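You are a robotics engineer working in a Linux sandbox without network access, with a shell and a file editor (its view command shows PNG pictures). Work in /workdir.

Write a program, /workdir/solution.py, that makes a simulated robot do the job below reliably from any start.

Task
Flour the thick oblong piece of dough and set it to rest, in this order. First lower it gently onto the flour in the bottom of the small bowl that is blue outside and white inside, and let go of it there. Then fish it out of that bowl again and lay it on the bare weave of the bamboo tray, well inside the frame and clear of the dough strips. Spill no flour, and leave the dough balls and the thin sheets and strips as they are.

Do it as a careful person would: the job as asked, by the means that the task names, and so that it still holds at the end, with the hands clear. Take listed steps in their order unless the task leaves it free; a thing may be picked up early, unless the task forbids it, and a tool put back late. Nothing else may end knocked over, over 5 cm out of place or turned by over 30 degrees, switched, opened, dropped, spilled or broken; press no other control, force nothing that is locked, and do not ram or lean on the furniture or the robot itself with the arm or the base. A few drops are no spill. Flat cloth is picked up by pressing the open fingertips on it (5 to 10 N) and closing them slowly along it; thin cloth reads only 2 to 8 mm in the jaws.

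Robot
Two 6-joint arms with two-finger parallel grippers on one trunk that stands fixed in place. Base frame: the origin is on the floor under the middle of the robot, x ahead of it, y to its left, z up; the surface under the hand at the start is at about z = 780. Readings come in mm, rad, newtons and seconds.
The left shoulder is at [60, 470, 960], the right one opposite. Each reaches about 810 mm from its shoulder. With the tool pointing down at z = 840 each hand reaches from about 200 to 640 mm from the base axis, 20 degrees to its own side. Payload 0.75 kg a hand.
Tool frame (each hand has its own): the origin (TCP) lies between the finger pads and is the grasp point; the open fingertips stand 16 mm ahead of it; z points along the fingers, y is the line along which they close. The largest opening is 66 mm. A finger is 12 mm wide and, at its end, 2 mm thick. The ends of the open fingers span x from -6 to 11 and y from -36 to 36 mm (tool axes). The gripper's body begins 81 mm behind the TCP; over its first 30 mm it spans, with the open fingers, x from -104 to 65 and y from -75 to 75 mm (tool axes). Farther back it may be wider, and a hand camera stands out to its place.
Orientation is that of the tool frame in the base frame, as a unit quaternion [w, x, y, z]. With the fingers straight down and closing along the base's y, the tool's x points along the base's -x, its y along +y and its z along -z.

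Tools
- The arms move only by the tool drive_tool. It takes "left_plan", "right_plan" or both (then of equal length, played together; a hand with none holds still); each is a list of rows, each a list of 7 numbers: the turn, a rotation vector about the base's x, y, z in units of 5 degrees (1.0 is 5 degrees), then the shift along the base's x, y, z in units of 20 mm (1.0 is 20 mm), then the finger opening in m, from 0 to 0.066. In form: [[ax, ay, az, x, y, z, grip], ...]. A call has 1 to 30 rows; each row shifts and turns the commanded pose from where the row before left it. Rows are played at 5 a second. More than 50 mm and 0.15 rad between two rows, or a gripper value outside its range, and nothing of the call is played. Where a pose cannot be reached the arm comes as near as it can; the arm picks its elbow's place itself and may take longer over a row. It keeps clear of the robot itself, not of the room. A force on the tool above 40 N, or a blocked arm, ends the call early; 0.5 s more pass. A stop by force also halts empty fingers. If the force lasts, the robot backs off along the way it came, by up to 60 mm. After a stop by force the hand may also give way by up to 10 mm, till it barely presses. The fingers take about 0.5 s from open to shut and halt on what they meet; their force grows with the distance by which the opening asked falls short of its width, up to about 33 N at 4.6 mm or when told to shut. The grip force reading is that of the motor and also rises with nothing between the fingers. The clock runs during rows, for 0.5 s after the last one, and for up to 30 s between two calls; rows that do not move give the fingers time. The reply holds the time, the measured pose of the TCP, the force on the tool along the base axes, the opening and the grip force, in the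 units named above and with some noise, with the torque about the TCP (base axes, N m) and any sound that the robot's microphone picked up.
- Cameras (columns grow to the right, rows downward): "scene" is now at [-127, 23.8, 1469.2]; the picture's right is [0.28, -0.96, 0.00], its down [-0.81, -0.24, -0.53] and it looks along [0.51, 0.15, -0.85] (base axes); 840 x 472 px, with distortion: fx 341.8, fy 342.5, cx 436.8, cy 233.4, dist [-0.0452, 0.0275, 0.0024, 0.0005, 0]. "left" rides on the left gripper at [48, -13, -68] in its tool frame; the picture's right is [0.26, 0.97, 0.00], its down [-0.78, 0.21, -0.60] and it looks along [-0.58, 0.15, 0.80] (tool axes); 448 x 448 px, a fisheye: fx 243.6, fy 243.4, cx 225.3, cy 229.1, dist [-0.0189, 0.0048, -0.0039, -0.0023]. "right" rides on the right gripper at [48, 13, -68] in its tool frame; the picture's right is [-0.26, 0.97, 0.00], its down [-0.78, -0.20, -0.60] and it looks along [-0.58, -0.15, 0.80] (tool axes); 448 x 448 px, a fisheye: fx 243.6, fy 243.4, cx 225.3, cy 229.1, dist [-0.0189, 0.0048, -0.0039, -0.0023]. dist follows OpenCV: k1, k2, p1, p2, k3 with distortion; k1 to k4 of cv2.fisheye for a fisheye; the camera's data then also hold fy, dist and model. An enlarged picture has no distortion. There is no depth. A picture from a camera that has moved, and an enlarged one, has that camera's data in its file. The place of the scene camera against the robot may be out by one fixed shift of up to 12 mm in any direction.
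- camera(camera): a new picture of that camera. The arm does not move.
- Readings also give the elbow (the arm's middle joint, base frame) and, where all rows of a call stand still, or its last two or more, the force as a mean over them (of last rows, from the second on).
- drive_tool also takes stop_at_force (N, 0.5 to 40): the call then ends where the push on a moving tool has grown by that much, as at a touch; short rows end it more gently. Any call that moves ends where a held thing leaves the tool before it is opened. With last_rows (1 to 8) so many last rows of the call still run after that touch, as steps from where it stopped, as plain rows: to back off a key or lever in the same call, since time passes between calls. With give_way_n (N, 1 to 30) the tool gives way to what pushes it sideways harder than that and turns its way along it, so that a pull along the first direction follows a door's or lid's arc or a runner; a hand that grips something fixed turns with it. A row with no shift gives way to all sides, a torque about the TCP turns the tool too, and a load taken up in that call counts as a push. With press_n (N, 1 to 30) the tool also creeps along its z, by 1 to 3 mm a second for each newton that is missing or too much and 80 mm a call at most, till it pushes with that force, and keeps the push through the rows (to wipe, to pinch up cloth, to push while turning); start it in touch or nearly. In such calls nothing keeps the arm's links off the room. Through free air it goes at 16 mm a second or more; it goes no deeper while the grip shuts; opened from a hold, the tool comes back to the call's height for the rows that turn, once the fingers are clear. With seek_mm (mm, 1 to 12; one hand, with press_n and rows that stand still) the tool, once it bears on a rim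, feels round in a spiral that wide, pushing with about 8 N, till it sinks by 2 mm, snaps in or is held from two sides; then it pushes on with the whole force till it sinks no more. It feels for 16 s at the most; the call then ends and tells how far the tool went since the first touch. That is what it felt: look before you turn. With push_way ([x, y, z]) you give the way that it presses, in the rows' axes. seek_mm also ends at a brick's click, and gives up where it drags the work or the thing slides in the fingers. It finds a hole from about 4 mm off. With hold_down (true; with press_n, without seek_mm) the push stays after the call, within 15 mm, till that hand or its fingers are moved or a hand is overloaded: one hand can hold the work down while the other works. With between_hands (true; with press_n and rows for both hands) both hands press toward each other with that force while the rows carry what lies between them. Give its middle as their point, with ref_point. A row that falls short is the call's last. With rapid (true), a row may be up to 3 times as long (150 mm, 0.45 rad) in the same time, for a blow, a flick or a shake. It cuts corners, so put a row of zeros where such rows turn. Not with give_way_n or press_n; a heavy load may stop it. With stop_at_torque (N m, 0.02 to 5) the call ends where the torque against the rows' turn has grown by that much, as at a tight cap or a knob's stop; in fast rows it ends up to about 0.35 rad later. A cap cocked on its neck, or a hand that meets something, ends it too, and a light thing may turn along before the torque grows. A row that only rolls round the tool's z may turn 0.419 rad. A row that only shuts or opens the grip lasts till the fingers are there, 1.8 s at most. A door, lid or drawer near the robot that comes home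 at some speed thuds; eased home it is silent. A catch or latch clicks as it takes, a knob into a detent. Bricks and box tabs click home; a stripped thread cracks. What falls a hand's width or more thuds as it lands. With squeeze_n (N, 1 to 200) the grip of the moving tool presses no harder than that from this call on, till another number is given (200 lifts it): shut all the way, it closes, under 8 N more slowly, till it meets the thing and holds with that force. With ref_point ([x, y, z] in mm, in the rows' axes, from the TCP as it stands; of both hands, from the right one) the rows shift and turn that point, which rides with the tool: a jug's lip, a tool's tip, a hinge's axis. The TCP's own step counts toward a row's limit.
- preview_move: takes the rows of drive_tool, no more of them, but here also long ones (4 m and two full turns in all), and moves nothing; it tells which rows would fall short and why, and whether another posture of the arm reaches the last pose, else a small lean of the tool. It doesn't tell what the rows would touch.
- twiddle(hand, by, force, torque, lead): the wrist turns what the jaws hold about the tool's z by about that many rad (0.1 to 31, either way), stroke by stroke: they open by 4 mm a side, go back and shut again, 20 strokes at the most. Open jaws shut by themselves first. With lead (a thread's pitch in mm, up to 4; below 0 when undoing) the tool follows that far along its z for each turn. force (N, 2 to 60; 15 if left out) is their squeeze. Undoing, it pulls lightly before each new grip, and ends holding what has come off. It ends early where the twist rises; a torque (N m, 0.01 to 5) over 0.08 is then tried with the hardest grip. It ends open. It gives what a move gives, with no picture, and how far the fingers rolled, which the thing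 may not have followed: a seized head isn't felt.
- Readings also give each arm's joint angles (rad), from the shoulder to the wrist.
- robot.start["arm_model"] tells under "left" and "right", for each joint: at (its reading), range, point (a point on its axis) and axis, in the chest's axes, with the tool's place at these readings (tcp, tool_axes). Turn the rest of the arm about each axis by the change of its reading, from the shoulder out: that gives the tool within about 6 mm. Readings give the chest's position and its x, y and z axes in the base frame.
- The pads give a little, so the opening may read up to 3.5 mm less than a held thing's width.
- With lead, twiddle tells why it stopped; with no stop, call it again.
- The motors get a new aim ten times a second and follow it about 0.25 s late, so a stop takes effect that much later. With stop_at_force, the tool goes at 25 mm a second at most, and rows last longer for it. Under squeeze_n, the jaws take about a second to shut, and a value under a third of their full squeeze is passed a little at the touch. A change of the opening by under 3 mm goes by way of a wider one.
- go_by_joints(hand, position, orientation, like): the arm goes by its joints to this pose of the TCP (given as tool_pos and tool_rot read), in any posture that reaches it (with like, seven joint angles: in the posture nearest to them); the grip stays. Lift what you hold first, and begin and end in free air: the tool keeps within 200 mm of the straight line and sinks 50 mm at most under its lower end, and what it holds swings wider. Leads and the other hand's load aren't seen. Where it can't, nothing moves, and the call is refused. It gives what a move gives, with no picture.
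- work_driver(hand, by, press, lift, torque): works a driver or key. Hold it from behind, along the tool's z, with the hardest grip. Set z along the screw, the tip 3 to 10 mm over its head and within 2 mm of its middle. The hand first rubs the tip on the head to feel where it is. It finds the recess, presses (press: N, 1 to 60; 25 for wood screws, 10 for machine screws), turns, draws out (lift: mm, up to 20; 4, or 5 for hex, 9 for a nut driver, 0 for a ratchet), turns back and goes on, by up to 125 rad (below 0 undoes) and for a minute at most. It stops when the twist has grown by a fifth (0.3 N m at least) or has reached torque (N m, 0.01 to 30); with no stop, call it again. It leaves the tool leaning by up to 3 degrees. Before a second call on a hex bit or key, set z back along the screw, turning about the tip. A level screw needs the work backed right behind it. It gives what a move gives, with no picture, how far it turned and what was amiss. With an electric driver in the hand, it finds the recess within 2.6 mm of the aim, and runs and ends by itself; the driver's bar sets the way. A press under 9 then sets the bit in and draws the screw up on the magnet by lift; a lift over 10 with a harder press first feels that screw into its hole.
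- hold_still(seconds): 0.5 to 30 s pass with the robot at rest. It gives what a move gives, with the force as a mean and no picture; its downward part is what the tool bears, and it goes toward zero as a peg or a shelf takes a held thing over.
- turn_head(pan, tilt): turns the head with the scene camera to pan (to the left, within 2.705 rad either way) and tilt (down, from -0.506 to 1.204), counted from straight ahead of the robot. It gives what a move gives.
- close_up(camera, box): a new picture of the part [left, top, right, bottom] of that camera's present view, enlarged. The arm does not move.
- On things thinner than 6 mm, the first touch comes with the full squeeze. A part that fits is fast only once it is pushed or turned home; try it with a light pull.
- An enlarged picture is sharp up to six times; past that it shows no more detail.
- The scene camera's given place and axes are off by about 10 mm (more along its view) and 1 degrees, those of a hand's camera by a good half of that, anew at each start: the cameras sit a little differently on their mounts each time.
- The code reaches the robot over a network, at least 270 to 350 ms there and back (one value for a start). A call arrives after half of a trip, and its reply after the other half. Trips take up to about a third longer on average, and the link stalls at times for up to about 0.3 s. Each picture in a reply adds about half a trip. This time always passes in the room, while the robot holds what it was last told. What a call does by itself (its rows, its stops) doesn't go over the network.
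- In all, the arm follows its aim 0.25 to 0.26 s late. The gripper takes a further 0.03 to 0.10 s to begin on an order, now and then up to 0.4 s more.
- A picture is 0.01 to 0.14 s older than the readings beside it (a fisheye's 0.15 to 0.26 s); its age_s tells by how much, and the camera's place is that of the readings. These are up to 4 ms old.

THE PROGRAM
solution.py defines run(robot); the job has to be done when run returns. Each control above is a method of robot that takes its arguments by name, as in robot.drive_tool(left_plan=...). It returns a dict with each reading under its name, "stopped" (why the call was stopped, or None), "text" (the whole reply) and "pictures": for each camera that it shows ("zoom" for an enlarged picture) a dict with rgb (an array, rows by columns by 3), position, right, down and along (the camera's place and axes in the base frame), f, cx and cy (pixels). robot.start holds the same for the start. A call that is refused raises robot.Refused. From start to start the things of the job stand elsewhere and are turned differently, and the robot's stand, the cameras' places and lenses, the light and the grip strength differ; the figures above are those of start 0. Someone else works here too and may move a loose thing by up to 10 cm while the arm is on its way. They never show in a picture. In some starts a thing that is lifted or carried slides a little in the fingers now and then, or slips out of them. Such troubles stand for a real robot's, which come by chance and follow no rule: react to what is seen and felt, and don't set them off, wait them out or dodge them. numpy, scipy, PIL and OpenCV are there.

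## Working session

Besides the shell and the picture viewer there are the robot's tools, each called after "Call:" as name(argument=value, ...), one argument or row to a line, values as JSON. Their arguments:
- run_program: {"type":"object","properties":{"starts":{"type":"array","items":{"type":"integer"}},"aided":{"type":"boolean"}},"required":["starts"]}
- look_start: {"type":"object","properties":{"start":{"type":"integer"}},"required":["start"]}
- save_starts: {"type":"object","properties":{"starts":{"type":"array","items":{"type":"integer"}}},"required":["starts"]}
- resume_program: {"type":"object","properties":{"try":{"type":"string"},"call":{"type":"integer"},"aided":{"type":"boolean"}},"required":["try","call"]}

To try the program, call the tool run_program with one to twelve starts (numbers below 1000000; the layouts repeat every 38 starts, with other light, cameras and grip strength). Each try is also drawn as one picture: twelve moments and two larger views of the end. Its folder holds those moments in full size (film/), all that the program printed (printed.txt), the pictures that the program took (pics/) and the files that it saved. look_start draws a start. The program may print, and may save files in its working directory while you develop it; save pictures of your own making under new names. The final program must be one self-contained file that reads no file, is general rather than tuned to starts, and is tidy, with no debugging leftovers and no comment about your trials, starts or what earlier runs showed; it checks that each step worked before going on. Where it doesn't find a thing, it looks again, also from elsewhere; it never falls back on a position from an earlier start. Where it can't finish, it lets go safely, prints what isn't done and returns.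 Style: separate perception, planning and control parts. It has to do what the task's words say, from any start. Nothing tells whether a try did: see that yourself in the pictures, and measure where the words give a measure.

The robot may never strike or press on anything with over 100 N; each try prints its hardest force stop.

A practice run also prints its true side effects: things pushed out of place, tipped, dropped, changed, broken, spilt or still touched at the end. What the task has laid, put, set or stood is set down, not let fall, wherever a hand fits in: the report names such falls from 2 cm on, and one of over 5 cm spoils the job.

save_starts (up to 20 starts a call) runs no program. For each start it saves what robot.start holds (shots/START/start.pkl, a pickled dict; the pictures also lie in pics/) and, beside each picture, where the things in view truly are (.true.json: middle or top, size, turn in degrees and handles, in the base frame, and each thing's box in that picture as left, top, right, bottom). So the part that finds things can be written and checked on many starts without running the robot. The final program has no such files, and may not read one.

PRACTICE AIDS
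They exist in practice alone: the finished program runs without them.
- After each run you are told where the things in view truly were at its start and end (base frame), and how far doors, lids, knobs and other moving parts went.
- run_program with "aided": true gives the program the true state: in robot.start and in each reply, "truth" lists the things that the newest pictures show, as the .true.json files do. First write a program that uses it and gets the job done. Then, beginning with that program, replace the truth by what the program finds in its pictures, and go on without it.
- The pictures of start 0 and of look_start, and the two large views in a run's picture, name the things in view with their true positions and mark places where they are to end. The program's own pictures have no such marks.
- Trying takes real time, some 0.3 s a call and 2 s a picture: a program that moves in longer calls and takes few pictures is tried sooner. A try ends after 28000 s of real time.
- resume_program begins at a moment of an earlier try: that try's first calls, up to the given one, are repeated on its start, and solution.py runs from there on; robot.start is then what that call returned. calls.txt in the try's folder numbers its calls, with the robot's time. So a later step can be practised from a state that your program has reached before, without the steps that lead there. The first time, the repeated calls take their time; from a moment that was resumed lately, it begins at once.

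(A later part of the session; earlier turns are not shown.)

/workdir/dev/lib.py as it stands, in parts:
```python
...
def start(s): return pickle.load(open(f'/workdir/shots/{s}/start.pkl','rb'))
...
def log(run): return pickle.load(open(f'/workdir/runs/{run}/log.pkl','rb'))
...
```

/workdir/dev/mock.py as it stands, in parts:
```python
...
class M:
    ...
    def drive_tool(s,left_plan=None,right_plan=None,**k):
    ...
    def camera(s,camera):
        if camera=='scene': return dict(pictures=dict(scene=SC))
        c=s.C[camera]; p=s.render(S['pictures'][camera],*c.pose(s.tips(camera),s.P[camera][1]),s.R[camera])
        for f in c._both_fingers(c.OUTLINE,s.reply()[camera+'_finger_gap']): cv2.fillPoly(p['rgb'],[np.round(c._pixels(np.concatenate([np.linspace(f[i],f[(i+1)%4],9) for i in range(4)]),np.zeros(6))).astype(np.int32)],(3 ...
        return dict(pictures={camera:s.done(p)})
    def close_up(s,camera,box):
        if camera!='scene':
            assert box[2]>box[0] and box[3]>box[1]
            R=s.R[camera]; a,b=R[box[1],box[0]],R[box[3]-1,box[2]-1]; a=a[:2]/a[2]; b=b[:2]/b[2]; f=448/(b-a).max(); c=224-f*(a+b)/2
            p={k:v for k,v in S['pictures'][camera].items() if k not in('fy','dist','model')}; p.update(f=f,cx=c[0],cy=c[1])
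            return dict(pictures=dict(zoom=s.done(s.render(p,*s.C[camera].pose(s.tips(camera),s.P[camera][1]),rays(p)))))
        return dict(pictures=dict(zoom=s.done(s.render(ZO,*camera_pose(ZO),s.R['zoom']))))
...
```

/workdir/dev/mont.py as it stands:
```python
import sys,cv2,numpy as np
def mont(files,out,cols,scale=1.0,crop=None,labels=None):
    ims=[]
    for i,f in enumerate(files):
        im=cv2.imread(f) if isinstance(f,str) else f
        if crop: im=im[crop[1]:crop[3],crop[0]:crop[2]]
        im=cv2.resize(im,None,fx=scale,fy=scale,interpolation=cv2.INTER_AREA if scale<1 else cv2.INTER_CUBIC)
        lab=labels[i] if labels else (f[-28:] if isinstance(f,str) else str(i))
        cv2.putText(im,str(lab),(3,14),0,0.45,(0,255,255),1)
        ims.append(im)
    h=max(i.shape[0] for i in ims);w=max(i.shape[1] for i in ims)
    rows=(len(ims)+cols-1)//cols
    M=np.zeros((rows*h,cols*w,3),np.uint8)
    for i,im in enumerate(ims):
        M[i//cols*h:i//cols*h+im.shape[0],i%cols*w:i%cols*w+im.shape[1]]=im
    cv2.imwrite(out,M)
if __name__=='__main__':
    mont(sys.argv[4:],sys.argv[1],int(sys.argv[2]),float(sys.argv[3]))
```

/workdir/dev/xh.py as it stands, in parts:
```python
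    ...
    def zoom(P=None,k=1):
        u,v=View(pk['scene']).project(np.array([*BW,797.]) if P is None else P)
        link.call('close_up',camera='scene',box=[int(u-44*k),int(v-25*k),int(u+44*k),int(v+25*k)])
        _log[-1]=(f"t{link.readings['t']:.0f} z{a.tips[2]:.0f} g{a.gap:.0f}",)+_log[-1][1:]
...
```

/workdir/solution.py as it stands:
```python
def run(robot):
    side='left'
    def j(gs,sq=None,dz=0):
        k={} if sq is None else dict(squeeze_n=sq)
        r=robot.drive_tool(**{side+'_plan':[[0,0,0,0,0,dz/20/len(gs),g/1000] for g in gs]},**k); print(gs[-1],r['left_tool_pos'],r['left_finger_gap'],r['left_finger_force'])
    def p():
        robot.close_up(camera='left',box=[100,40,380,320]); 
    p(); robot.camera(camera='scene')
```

View /tmp/m.png

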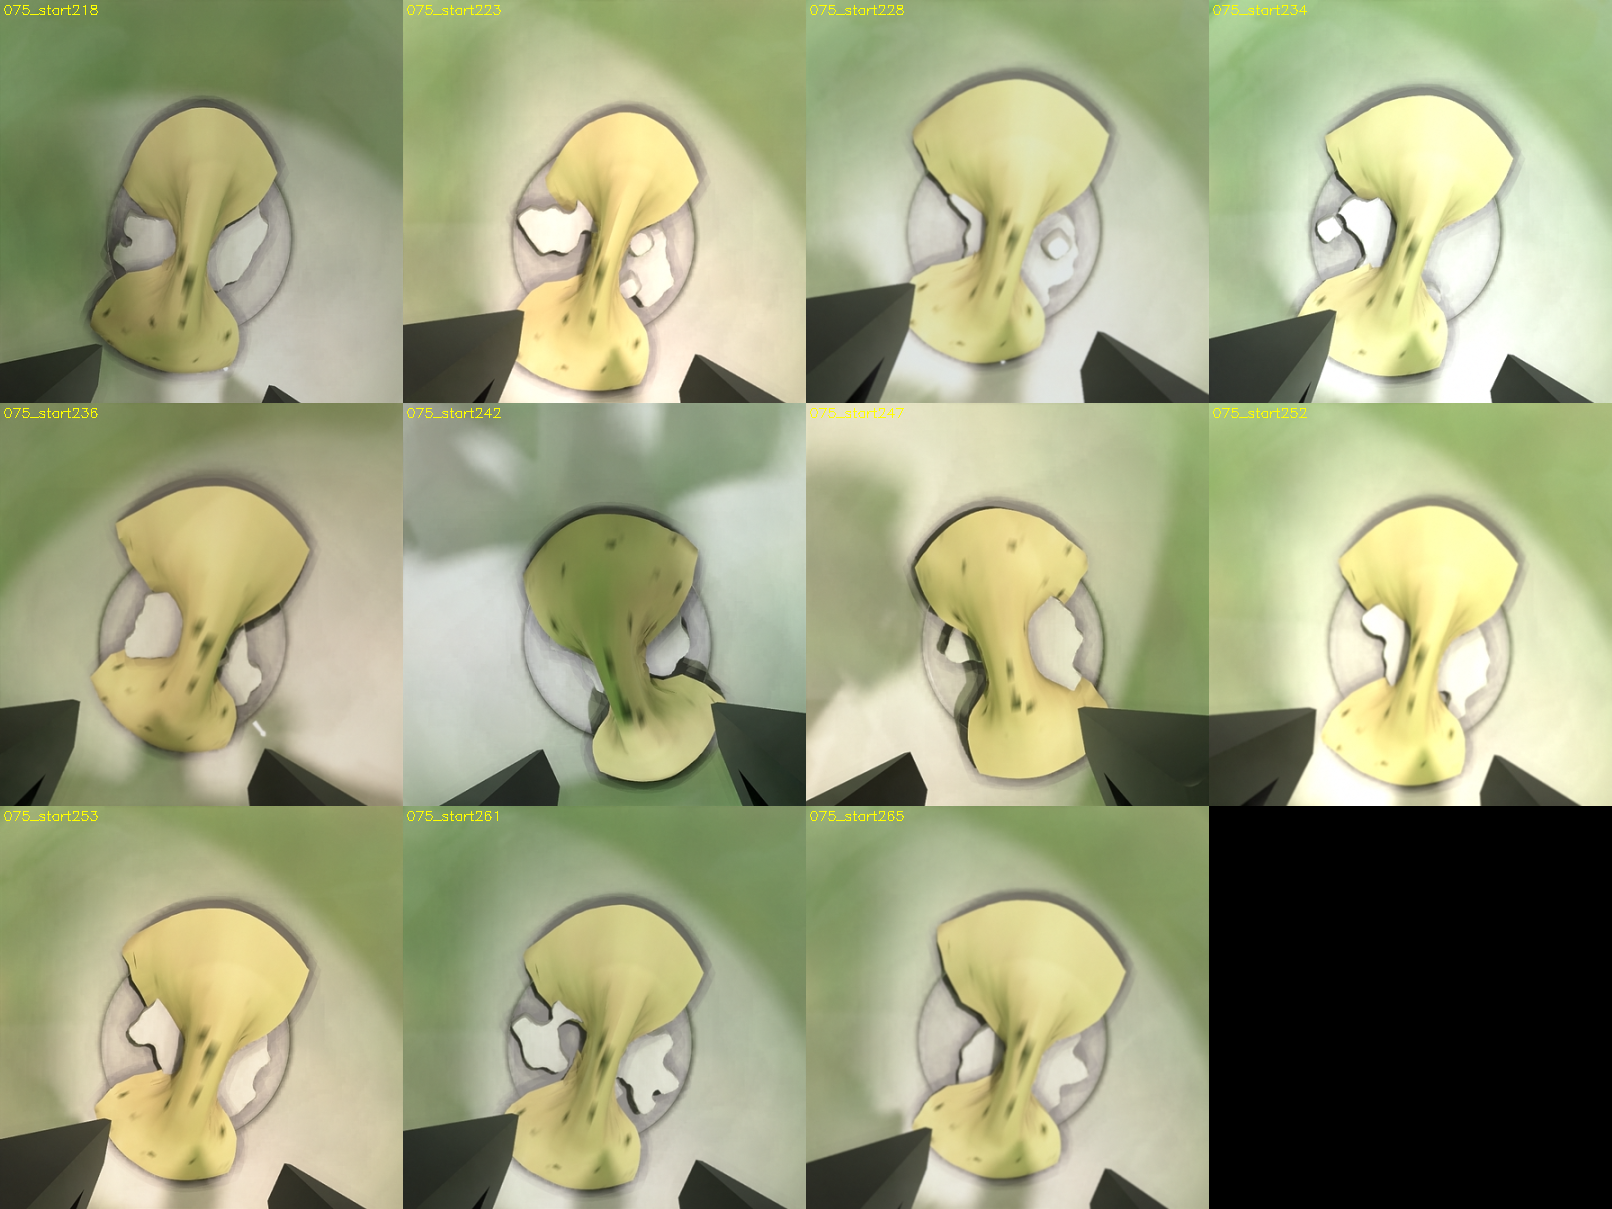

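```bash
cd /workdir/dev; cat > px.py <<'E'
"""px.py run target [rise] : pinch experiment, generic over the tries of a run (keyed by start time)"""
from lib import *
import re
T={}
for d in sorted(glob.glob(f'/workdir/runs/{sys.argv[1]}_*')):
    ls=[l for l in open(d+'/printed.txt') if l.startswith('[')]
    k=[i for i,l in enumerate(ls) if 'grip_by_steps' in l]
    if not k: continue
    k=k[0]-1
    while ' sink ' in ls[k]: k-=1
    m=re.match(r'\[(\d+)\] t\d+ (\w) \[([^]]*)\]',ls[k]); call=int(m[1]); side={'l':'left','r':'right'}[m[2]]
    r=log(d.split('/')[-1])[call][2]
    T[d[-3:]]=(call,side,float(m[3].split()[2])-r[side+'_tool_pos'][2],list(r[side+'_tool_pos']))
print({k:v[0] for k,v in T.items()})
open('/workdir/solution.py','w').write('''
import numpy as np
T=%r
def run(robot):
    call,side,off,_=min(T.values(),key=lambda v:np.linalg.norm(np.array(v[3])-robot.start[v[1]+'_tool_pos']))
    S={'r':robot.start}; out=[]
    def z(): return S['r'][side+'_tool_pos'][2]+off
    def j(gs,sq=None,dz=0,dy=0,say=True):
        k={} if sq is None else dict(squeeze_n=sq)
        r=S['r']=robot.drive_tool(**{side+'_plan':[[0,0,0,0,dy/20/len(gs),dz/20/len(gs),g/1000] for g in gs]},**k)
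        if say: out.append(f"z{z():.0f} {r[side+'_finger_gap']}/{r[side+'_finger_force']}{'!' if r['stopped'] else ''}")
    g=round(robot.start[side+'_finger_gap'],1)
    def sink(t):
        for _ in range(8):
            if z()<=t+1: break
            j([g,g],dz=-min(4,z()-t),say=False)
    def ramp(a,b,dz=0):
        n=max(1,int(abs(a-b)/3.6)); j(list(np.linspace(a,b,n+1)[1:]),200,dz)
    def out_(p):
        j([p]*7,dz=45); j([p]*4,dz=40); j([p]*8,dy=170*(1 if side=='left' else -1))
        P=robot.camera(camera='scene')['pictures']['scene']; b=np.array(robot.start[side+'_tool_pos'][:2]+[792.])-P['position']
        u=P['cx']+P['f']*(b@P['right'])/(b@P['along']); v=P['cy']+P['f']*(b@P['down'])/(b@P['along'])
        robot.close_up(camera='scene',box=[int(u-70),int(v-40),int(u+70),int(v+40)])
        j([p]*25); print(' | '.join(out))
    %s
'''%(T,sys.argv[2]))
E
python px.py 075 'sink(808);ramp(g,17.1);j([13.5],200);j([9.9],200);j([6.3],200);j([6.3]);out_(6.3)'
```

```text
{'218': 82, '223': 106, '228': 104, '234': 106, '236': 110, '242': 74, '247': 65, '252': 107, '253': 111, '261': 106, '265': 110}
```

Call:
resume_program(
  try="075_start234",
  call=106,
)

```text
start 234: the program ran to its end; ended at 222 s after 14 calls; force stops 0; side effects: dough piece is still touched; picture: runs/080_start234/film.png
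truly, at the start (base frame, mm): flattened dough piece middle [427.0, -215.0, 784.0]; cereal bowl middle [328.0, 155.0, 814.0], turned 115.0 degrees; bamboo tray middle [730.0, 422.0, 796.0], turned -90.0 degrees; floury dough bowl middle [608.0, 58.0, 827.0], turned -90.0 degrees; dough lump middle [616.0, 74.0, 827.0]; purple spatula middle [522.0, -296.0, 784.0], turned -151.0 degrees
truly, at the end (base frame, mm): flattened dough piece middle [322.0, 319.0, 876.0]; cereal bowl middle [328.0, 155.0, 814.0], turned 115.0 degrees; bamboo tray middle [730.0, 422.0, 796.0], turned -90.0 degrees; pasta machine crank middle [503.0, -495.0, 871.0], turned to -0.0 degrees (shut 0.0, open 360.0); left wide noodle roller middle [563.0, -600.0, 887.0], turned to 0.0 degrees (shut 0.0, open 360.0); right wide noodle roller middle [562.0, -617.0, 887.0], turned to 0.0 degrees (shut 0.0, open 360.0); plain roller middle [566.0, -548.0, 880.0], turned to -0.0 degrees (shut 0.0, open 360.0); left fine noodle roller middle [561.0, -635.0, 887.0], turned to 0.0 degrees (shut 0.0, open 360.0); right fine noodle roller middle [560.0, -652.0, 887.0], turned to 0.0 degrees (shut 0.0, open 360.0); dough lump middle [616.0, 74.0, 827.0]; floury dough bowl middle [608.0, 58.0, 827.0], turned -90.0 degrees; thickness dial middle [668.0, -536.0, 880.0], turned to 45.0 degrees (shut 0.0, open 270.0)
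truly, parts that move: pasta machine crank turns from 0 (shut) to 360 (open) degrees: -0 at the start, -0 to -0 on the way, -0 at the end; right wide noodle roller turns from 0 (shut) to 360 (open) degrees: 0 at the start, 0 to 0 on the way, 0 at the end; plain roller turns from 0 (shut) to 360 (open) degrees: -0 at the start, -0 to -0 on the way, -0 at the end; right fine noodle roller turns from 0 (shut) to 360 (open) degrees: 0 at the start, 0 to 0 on the way, 0 at the end; thickness dial turns from 0 (shut) to 270 (open) degrees: 45 at the start, 45 to 45 on the way, 45 at the end; left wide noodle roller turns from 0 (shut) to 360 (open) degrees: 0 at the start, 0 to 0 on the way, 0 at the end; left fine noodle roller turns from 0 (shut) to 360 (open) degrees: 0 at the start, 0 to 0 on the way, 0 at the end
z807 17.0/0.0 | z806 14.0/0.3 | z805 10.0/0.9 | z805 6.1/2.1 | z805 6.1/1.7 | z834 6.1/2.1 | z874 6.1/1.5 | z885 6.1/2.0 | z884 6.1/1.5
```

Call:
resume_program(
  try="075_start223",
  call=106,
)

```text
start 223: the program ran to its end; ended at 225 s after 14 calls; force stops 0; side effects: dough piece is still touched; something was spilt; picture: runs/081_start223/film.png
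truly, at the start (base frame, mm): flattened dough piece middle [427.0, -215.0, 784.0]; cereal bowl middle [364.0, 120.0, 814.0], turned -69.0 degrees; bamboo tray middle [730.0, 422.0, 796.0], turned -90.0 degrees; floury dough bowl middle [608.0, 58.0, 827.0], turned -90.0 degrees; dough lump middle [616.0, 74.0, 827.0]; purple spatula middle [522.0, -296.0, 784.0], turned -151.0 degrees
truly, at the end (base frame, mm): flattened dough piece middle [364.0, 286.0, 874.0]; cereal bowl middle [364.0, 120.0, 814.0], turned -68.0 degrees; bamboo tray middle [730.0, 422.0, 796.0], turned -90.0 degrees; pasta machine crank middle [503.0, -495.0, 871.0], turned to -0.0 degrees (shut 0.0, open 360.0); left wide noodle roller middle [563.0, -600.0, 887.0], turned to 0.0 degrees (shut 0.0, open 360.0); right wide noodle roller middle [562.0, -617.0, 887.0], turned to 0.0 degrees (shut 0.0, open 360.0); plain roller middle [566.0, -548.0, 880.0], turned to -0.0 degrees (shut 0.0, open 360.0); left fine noodle roller middle [561.0, -635.0, 887.0], turned to 0.0 degrees (shut 0.0, open 360.0); right fine noodle roller middle [560.0, -652.0, 887.0], turned to 0.0 degrees (shut 0.0, open 360.0); dough lump middle [616.0, 74.0, 827.0]; floury dough bowl middle [608.0, 58.0, 827.0], turned -90.0 degrees; thickness dial middle [668.0, -536.0, 880.0], turned to 45.0 degrees (shut 0.0, open 270.0)
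truly, parts that move: pasta machine crank turns from 0 (shut) to 360 (open) degrees: -0 at the start, -0 to -0 on the way, -0 at the end; right wide noodle roller turns from 0 (shut) to 360 (open) degrees: 0 at the start, 0 to 0 on the way, 0 at the end; right fine noodle roller turns from 0 (shut) to 360 (open) degrees: 0 at the start, 0 to 0 on the way, 0 at the end; thickness dial turns from 0 (shut) to 270 (open) degrees: 45 at the start, 45 to 45 on the way, 45 at the end; left wide noodle roller turns from 0 (shut) to 360 (open) degrees: 0 at the start, 0 to 0 on the way, 0 at the end; plain roller turns from 0 (shut) to 360 (open) degrees: -0 at the start, -0 to -0 on the way, -0 at the end; left fine noodle roller turns from 0 (shut) to 360 (open) degrees: 0 at the start, 0 to 0 on the way, 0 at the end
z807 17.2/0.1 | z807 13.2/0.1 | z806 10.4/0.5 | z806 6.7/1.1 | z806 6.7/0.8 | z829 6.7/1.1 | z869 6.7/0.9 | z883 6.7/0.9 | z883 6.7/0.8
```

Call:
resume_program(
  try="075_start218",
  call=82,
)

```text
start 218: the program ran to its end; ended at 184 s after 14 calls; force stops 0; side effects: dough piece is still touched; picture: runs/082_start218/film.png
truly, at the start (base frame, mm): flattened dough piece middle [477.0, -215.0, 784.0]; cereal bowl middle [356.0, -31.0, 814.0], turned -36.0 degrees; bamboo tray middle [738.0, 454.0, 796.0], turned 83.0 degrees; floury dough bowl middle [658.0, 58.0, 827.0], turned -90.0 degrees; purple spatula middle [572.0, -296.0, 784.0], turned -151.0 degrees; dough lump middle [666.0, 74.0, 827.0]
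truly, at the end (base frame, mm): flattened dough piece middle [353.0, 135.0, 877.0]; cereal bowl middle [356.0, -31.0, 814.0], turned -36.0 degrees; bamboo tray middle [738.0, 454.0, 796.0], turned 83.0 degrees; pasta machine crank middle [553.0, -495.0, 871.0], turned to -0.0 degrees (shut 0.0, open 360.0); floury dough bowl middle [658.0, 58.0, 827.0], turned -90.0 degrees; dough lump middle [666.0, 74.0, 827.0]; left wide noodle roller middle [613.0, -600.0, 887.0], turned to 0.0 degrees (shut 0.0, open 360.0); right wide noodle roller middle [612.0, -617.0, 887.0], turned to 0.0 degrees (shut 0.0, open 360.0); plain roller middle [616.0, -548.0, 880.0], turned to -0.0 degrees (shut 0.0, open 360.0); left fine noodle roller middle [611.0, -635.0, 887.0], turned to 0.0 degrees (shut 0.0, open 360.0); right fine noodle roller middle [610.0, -652.0, 887.0], turned to 0.0 degrees (shut 0.0, open 360.0)
truly, parts that move: pasta machine crank turns from 0 (shut) to 360 (open) degrees: -0 at the start, -0 to -0 on the way, -0 at the end; left wide noodle roller turns from 0 (shut) to 360 (open) degrees: 0 at the start, 0 to 0 on the way, 0 at the end; plain roller turns from 0 (shut) to 360 (open) degrees: -0 at the start, -0 to -0 on the way, -0 at the end; right wide noodle roller turns from 0 (shut) to 360 (open) degrees: 0 at the start, 0 to 0 on the way, 0 at the end; right fine noodle roller turns from 0 (shut) to 360 (open) degrees: 0 at the start, 0 to 0 on the way, 0 at the end; left fine noodle roller turns from 0 (shut) to 360 (open) degrees: 0 at the start, 0 to 0 on the way, 0 at the end
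z803 17.0/0.1 | z803 12.9/0.4 | z803 8.7/1.9 | z803 5.9/2.5 | z802 5.9/1.8 | z827 5.9/2.5 | z861 5.9/2.0 | z878 5.9/2.4 | z878 5.9/1.5
```

Call:
resume_program(
  try="075_start236",
  call=110,
)

```text
start 236: the program ran to its end; ended at 237 s after 14 calls; force stops 0; side effects: dough piece is still touched; picture: runs/083_start236/film.png
truly, at the start (base frame, mm): flattened dough piece middle [477.0, -215.0, 784.0]; cereal bowl middle [326.0, 125.0, 814.0], turned -133.0 degrees; bamboo tray middle [780.0, 423.0, 796.0], turned -90.0 degrees
truly, at the end (base frame, mm): flattened dough piece middle [321.0, 302.0, 878.0]; cereal bowl middle [326.0, 125.0, 814.0], turned -133.0 degrees; bamboo tray middle [780.0, 423.0, 796.0], turned -90.0 degrees; pasta machine crank middle [553.0, -495.0, 871.0], turned to -0.0 degrees (shut 0.0, open 360.0); left wide noodle roller middle [613.0, -599.0, 887.0], turned to 0.0 degrees (shut 0.0, open 360.0); right wide noodle roller middle [612.0, -616.0, 887.0], turned to 0.0 degrees (shut 0.0, open 360.0); left fine noodle roller middle [611.0, -635.0, 887.0], turned to 0.0 degrees (shut 0.0, open 360.0); plain roller middle [616.0, -548.0, 880.0], turned to -0.0 degrees (shut 0.0, open 360.0); right fine noodle roller middle [610.0, -652.0, 887.0], turned to 0.0 degrees (shut 0.0, open 360.0); dough lump middle [666.0, 74.0, 827.0]; floury dough bowl middle [658.0, 58.0, 827.0], turned -90.0 degrees
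truly, parts that move: pasta machine crank turns from 0 (shut) to 360 (open) degrees: -0 at the start, -0 to -0 on the way, -0 at the end; right wide noodle roller turns from 0 (shut) to 360 (open) degrees: 0 at the start, 0 to 0 on the way, 0 at the end; plain roller turns from 0 (shut) to 360 (open) degrees: -0 at the start, -0 to -0 on the way, -0 at the end; right fine noodle roller turns from 0 (shut) to 360 (open) degrees: 0 at the start, 0 to 0 on the way, 0 at the end; thickness dial turns from 0 (shut) to 270 (open) degrees: 45 at the start, 45 to 45 on the way, 45 at the end; left wide noodle roller turns from 0 (shut) to 360 (open) degrees: 0 at the start, 0 to 0 on the way, 0 at the end; left fine noodle roller turns from 0 (shut) to 360 (open) degrees: 0 at the start, 0 to 0 on the way, 0 at the end
z806 17.0/0.0 | z806 13.9/0.4 | z805 9.5/0.7 | z805 6.4/1.0 | z805 6.5/1.2 | z833 6.5/1.2 | z873 6.5/1.4 | z885 6.5/0.4 | z884 6.5/1.1
```

```bash
cd /workdir/dev; cat > lz.sh <<'E'
python /workdir/dev/mont.py /tmp/m.png 4 0.5 $(for n in "$@"; do ls /workdir/runs/$(printf %03d $n)_*/pics/*zoom.png | tail -1; done)
E
bash lz.sh 80 81 82 83
```

```text
(no output)
```

View /tmp/m.png

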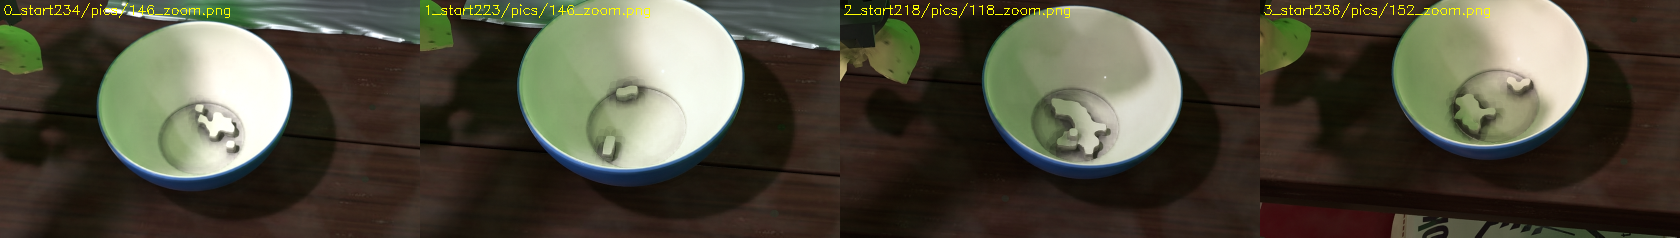

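```bash
cd /workdir/dev; python - <<'E'
s=open('px.py').read()
s=s.replace("    def out_(p):","""    def pic(hand=True):
        if 'box' not in S:
            P=robot.camera(camera='scene')['pictures']['scene']; b=np.array(robot.start[side+'_tool_pos'][:2]+[800.])-P['position']
            u=P['cx']+P['f']*(b@P['right'])/(b@P['along']); v=P['cy']+P['f']*(b@P['down'])/(b@P['along']); S['box']=[int(u-70),int(v-40),int(u+70),int(v+40)]
        robot.close_up(camera='scene',box=S['box'])
        if hand: robot.close_up(camera=side,box=[130,90,350,310])
    def out_(p):""")
open('px.py','w').write(s)
E
python px.py 075 'sink(808);pic();ramp(g,17.1);pic();j([13.5],200);pic();j([9.9],200);pic();j([6.3],200);pic();j([6.3]*5,dz=25);pic();j([6.3]*4,dz=15);pic();j([6.3]*4,dz=25);pic();print(out)' >/dev/null
```

```text
(no output)
```

Call:
resume_program(
  try="075_start223",
  call=106,
)

```text
start 223: the program ran to its end; ended at 225 s after 27 calls; force stops 0; side effects: dough piece is still touched; something was spilt; picture: runs/084_start223/film.png
truly, at the start (base frame, mm): flattened dough piece middle [427.0, -215.0, 784.0]; cereal bowl middle [364.0, 120.0, 814.0], turned -69.0 degrees; bamboo tray middle [730.0, 422.0, 796.0], turned -90.0 degrees; floury dough bowl middle [608.0, 58.0, 827.0], turned -90.0 degrees; dough lump middle [616.0, 74.0, 827.0]; purple spatula middle [522.0, -296.0, 784.0], turned -151.0 degrees
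truly, at the end (base frame, mm): flattened dough piece middle [363.0, 120.0, 843.0]; cereal bowl middle [364.0, 120.0, 814.0], turned -68.0 degrees; bamboo tray middle [730.0, 422.0, 796.0], turned -90.0 degrees; floury dough bowl middle [608.0, 58.0, 827.0], turned -90.0 degrees; dough lump middle [616.0, 74.0, 827.0]; pasta machine crank middle [503.0, -495.0, 871.0], turned to -0.0 degrees (shut 0.0, open 360.0); left wide noodle roller middle [563.0, -600.0, 887.0], turned to 0.0 degrees (shut 0.0, open 360.0); right wide noodle roller middle [562.0, -617.0, 887.0], turned to 0.0 degrees (shut 0.0, open 360.0); plain roller middle [566.0, -548.0, 880.0], turned to -0.0 degrees (shut 0.0, open 360.0); left fine noodle roller middle [561.0, -635.0, 887.0], turned to 0.0 degrees (shut 0.0, open 360.0); right fine noodle roller middle [560.0, -652.0, 887.0], turned to 0.0 degrees (shut 0.0, open 360.0); thickness dial middle [668.0, -536.0, 880.0], turned to 45.0 degrees (shut 0.0, open 270.0)
truly, parts that move: pasta machine crank turns from 0 (shut) to 360 (open) degrees: -0 at the start, -0 to -0 on the way, -0 at the end; left wide noodle roller turns from 0 (shut) to 360 (open) degrees: 0 at the start, 0 to 0 on the way, 0 at the end; right wide noodle roller turns from 0 (shut) to 360 (open) degrees: 0 at the start, 0 to 0 on the way, 0 at the end; plain roller turns from 0 (shut) to 360 (open) degrees: -0 at the start, -0 to -0 on the way, -0 at the end; left fine noodle roller turns from 0 (shut) to 360 (open) degrees: 0 at the start, 0 to 0 on the way, 0 at the end; right fine noodle roller turns from 0 (shut) to 360 (open) degrees: 0 at the start, 0 to 0 on the way, 0 at the end; thickness dial turns from 0 (shut) to 270 (open) degrees: 45 at the start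, 45 to 45 on the way, 45 at the end
['z807 17.1/0.0', 'z806 13.3/0.0', 'z806 10.2/0.4', 'z805 6.5/1.1', 'z809 6.5/1.4', 'z825 6.6/1.1', 'z850 6.6/0.6']
```

```bash
cd /workdir/dev; cat > fm.py <<'E'
import sys,glob,cv2
from mont import mont
P=sorted(glob.glob(f'/workdir/runs/{int(sys.argv[1]):03d}_*/pics/*zoom.png'))
H=[cv2.resize(cv2.imread(p)[:,184:656],(400,400)) for p in P[0::2]]; W=[cv2.resize(cv2.imread(p),(400,400)) for p in P[1::2]]
ims=[];lab=[]
for k in range(0,len(H),4):
    for A in (H,W):
        for i in range(k,k+4): ims.append(A[min(i,len(A)-1)]); lab.append(i)
mont(ims,'/tmp/m.png',4,labels=lab)
E
python fm.py 84
```

```text
(no output)
```

View /tmp/m.png

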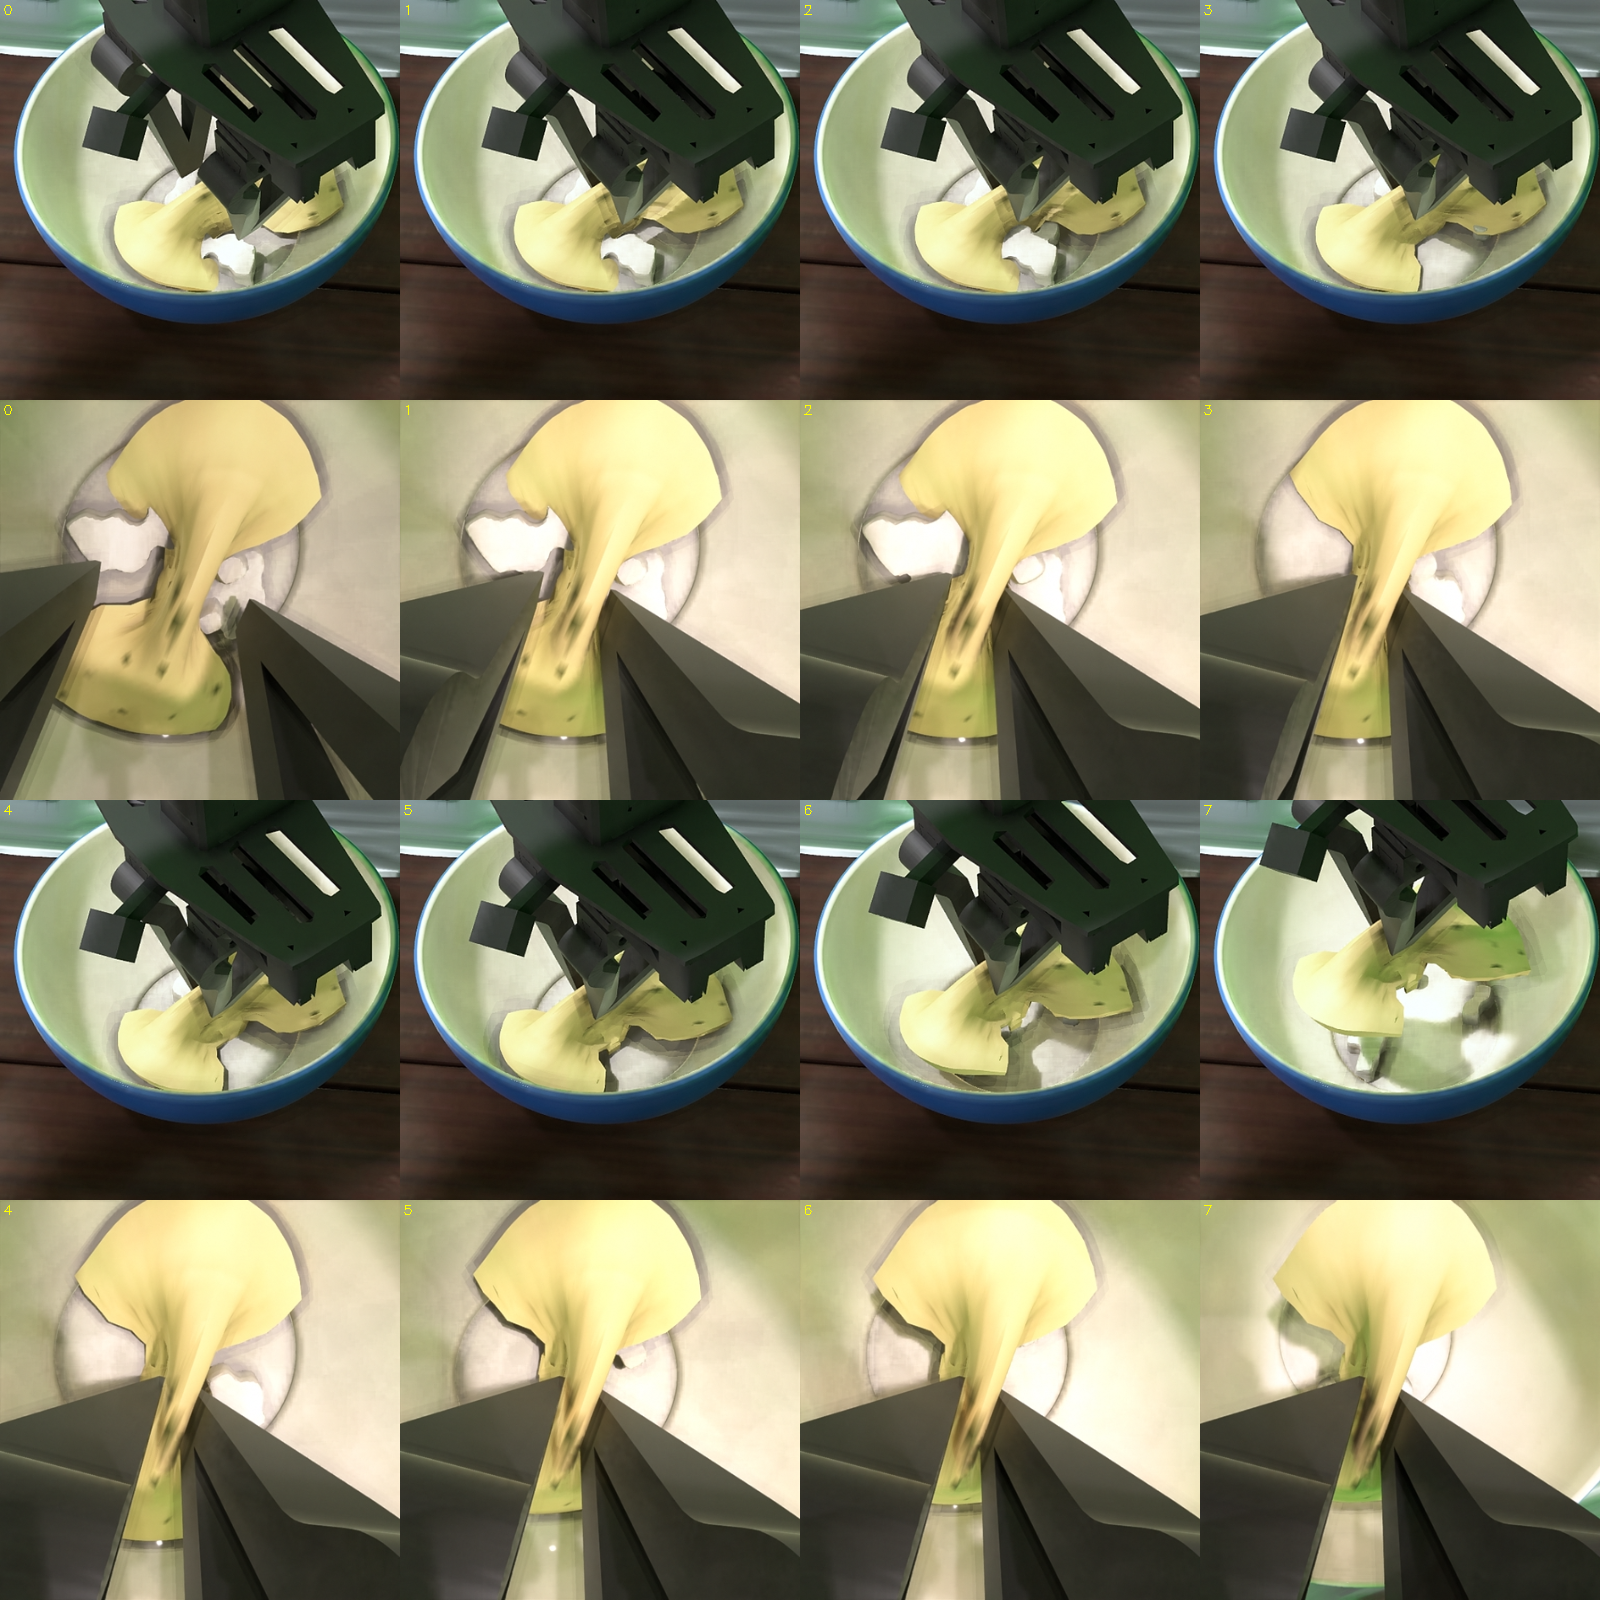

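```bash
cd /workdir/dev; python - <<'E'
s=open('px.py').read()
s=s.replace("""    k=k[0]-1
""","""    k=k[0]-1
    if len(sys.argv)>3: k=[i for i,l in enumerate(ls) if 'let_go [38' in l][0]-1
""").replace("""    m=re.match""","""    if len(sys.argv)>3:
        while float(re.search(r' \\[([^]]*)\\]',ls[k])[1].split()[2])<828: k-=1
    m=re.match""").replace("""    g=round(robot.start[side+'_finger_gap'],1)
""","""    g=round(robot.start[side+'_finger_gap'],1)
    if g<20: g=7.0
""").replace("""        robot.close_up(camera='scene',box=S['box'])
""","""        for t in robot.close_up(camera='scene',box=S['box']).get('truth',[]):
            if t['name'].startswith('flatt'): out.append(f"z{z():.0f} "+str([v for k,v in t.items() if k not in('name','box')]))
""")
open('px.py','w').write(s)
E
python px.py 075 'pic();[(sink(t),pic()) for t in (826,820,814,808,803)];ramp(7,38);pic();j([38]*6,dz=60);pic();print(*out,sep="\n")' down
```

```text
{'218': 47, '223': 87, '228': 85, '234': 87, '236': 90, '242': 44, '247': 48, '252': 87, '253': 92, '261': 87, '265': 90}
```

Call:
resume_program(
  try="075_start223",
  call=87,
  aided=true,
)

```text
start 223: the program ran to its end; ended at 193 s after 28 calls; force stops 0; side effects: none; picture: runs/085_start223/film.png
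truly, at the start (base frame, mm): flattened dough piece middle [427.0, -215.0, 784.0]; cereal bowl middle [364.0, 120.0, 814.0], turned -69.0 degrees; bamboo tray middle [730.0, 422.0, 796.0], turned -90.0 degrees; floury dough bowl middle [608.0, 58.0, 827.0], turned -90.0 degrees; dough lump middle [616.0, 74.0, 827.0]; purple spatula middle [522.0, -296.0, 784.0], turned -151.0 degrees
truly, at the end (base frame, mm): flattened dough piece middle [367.0, 117.0, 803.0]; cereal bowl middle [364.0, 120.0, 814.0], turned -69.0 degrees; bamboo tray middle [730.0, 422.0, 796.0], turned -90.0 degrees; floury dough bowl middle [608.0, 58.0, 827.0], turned -90.0 degrees; dough lump middle [616.0, 74.0, 827.0]; pasta machine crank middle [503.0, -495.0, 871.0], turned to -0.0 degrees (shut 0.0, open 360.0); left wide noodle roller middle [563.0, -600.0, 887.0], turned to 0.0 degrees (shut 0.0, open 360.0); right wide noodle roller middle [562.0, -617.0, 887.0], turned to 0.0 degrees (shut 0.0, open 360.0); plain roller middle [566.0, -548.0, 880.0], turned to -0.0 degrees (shut 0.0, open 360.0); left fine noodle roller middle [561.0, -635.0, 887.0], turned to 0.0 degrees (shut 0.0, open 360.0); right fine noodle roller middle [560.0, -652.0, 887.0], turned to 0.0 degrees (shut 0.0, open 360.0); thickness dial middle [668.0, -536.0, 880.0], turned to 45.0 degrees (shut 0.0, open 270.0)
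truly, parts that move: pasta machine crank turns from 0 (shut) to 360 (open) degrees: -0 at the start, -0 to -0 on the way, -0 at the end; right wide noodle roller turns from 0 (shut) to 360 (open) degrees: 0 at the start, 0 to 0 on the way, 0 at the end; right fine noodle roller turns from 0 (shut) to 360 (open) degrees: 0 at the start, 0 to 0 on the way, 0 at the end; thickness dial turns from 0 (shut) to 270 (open) degrees: 45 at the start, 45 to 45 on the way, 45 at the end; left wide noodle roller turns from 0 (shut) to 360 (open) degrees: 0 at the start, 0 to 0 on the way, 0 at the end; plain roller turns from 0 (shut) to 360 (open) degrees: -0 at the start, -0 to -0 on the way, -0 at the end; left fine noodle roller turns from 0 (shut) to 360 (open) degrees: 0 at the start, 0 to 0 on the way, 0 at the end
z835 [[370.0, 115.0, 836.0], [[409.0, 106.0, 822.0], [358.0, 156.0, 839.0], [331.0, 138.0, 843.0], [373.0, 73.0, 819.0]], 861.0]
z827 [[370.0, 114.0, 828.0], [[409.0, 106.0, 814.0], [358.0, 155.0, 831.0], [331.0, 137.0, 835.0], [374.0, 73.0, 811.0]], 853.0]
z820 [[369.0, 115.0, 822.0], [[409.0, 106.0, 808.0], [358.0, 156.0, 825.0], [331.0, 138.0, 829.0], [373.0, 73.0, 805.0]], 847.0]
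z814 [[370.0, 114.0, 817.0], [[410.0, 105.0, 805.0], [358.0, 155.0, 818.0], [331.0, 138.0, 821.0], [373.0, 73.0, 804.0]], 840.0]
z807 [[369.0, 115.0, 812.0], [[410.0, 105.0, 804.0], [358.0, 156.0, 811.0], [331.0, 138.0, 814.0], [373.0, 72.0, 805.0]], 834.0]
z804 [[370.0, 114.0, 810.0], [[411.0, 105.0, 804.0], [358.0, 155.0, 807.0], [331.0, 138.0, 809.0], [373.0, 71.0, 805.0]], 831.0]
z802 38.1/0.2
z802 [[367.0, 117.0, 803.0], [[409.0, 106.0, 805.0], [357.0, 158.0, 798.0], [329.0, 140.0, 799.0], [372.0, 72.0, 806.0]], 822.0]
z841 38.1/0.0
z841 [[367.0, 117.0, 803.0], [[409.0, 106.0, 805.0], [357.0, 158.0, 798.0], [329.0, 140.0, 799.0], [372.0, 72.0, 806.0]], 822.0]
```

```bash
cd /workdir/dev; python fm.py 85
```

```text
(no output)
```

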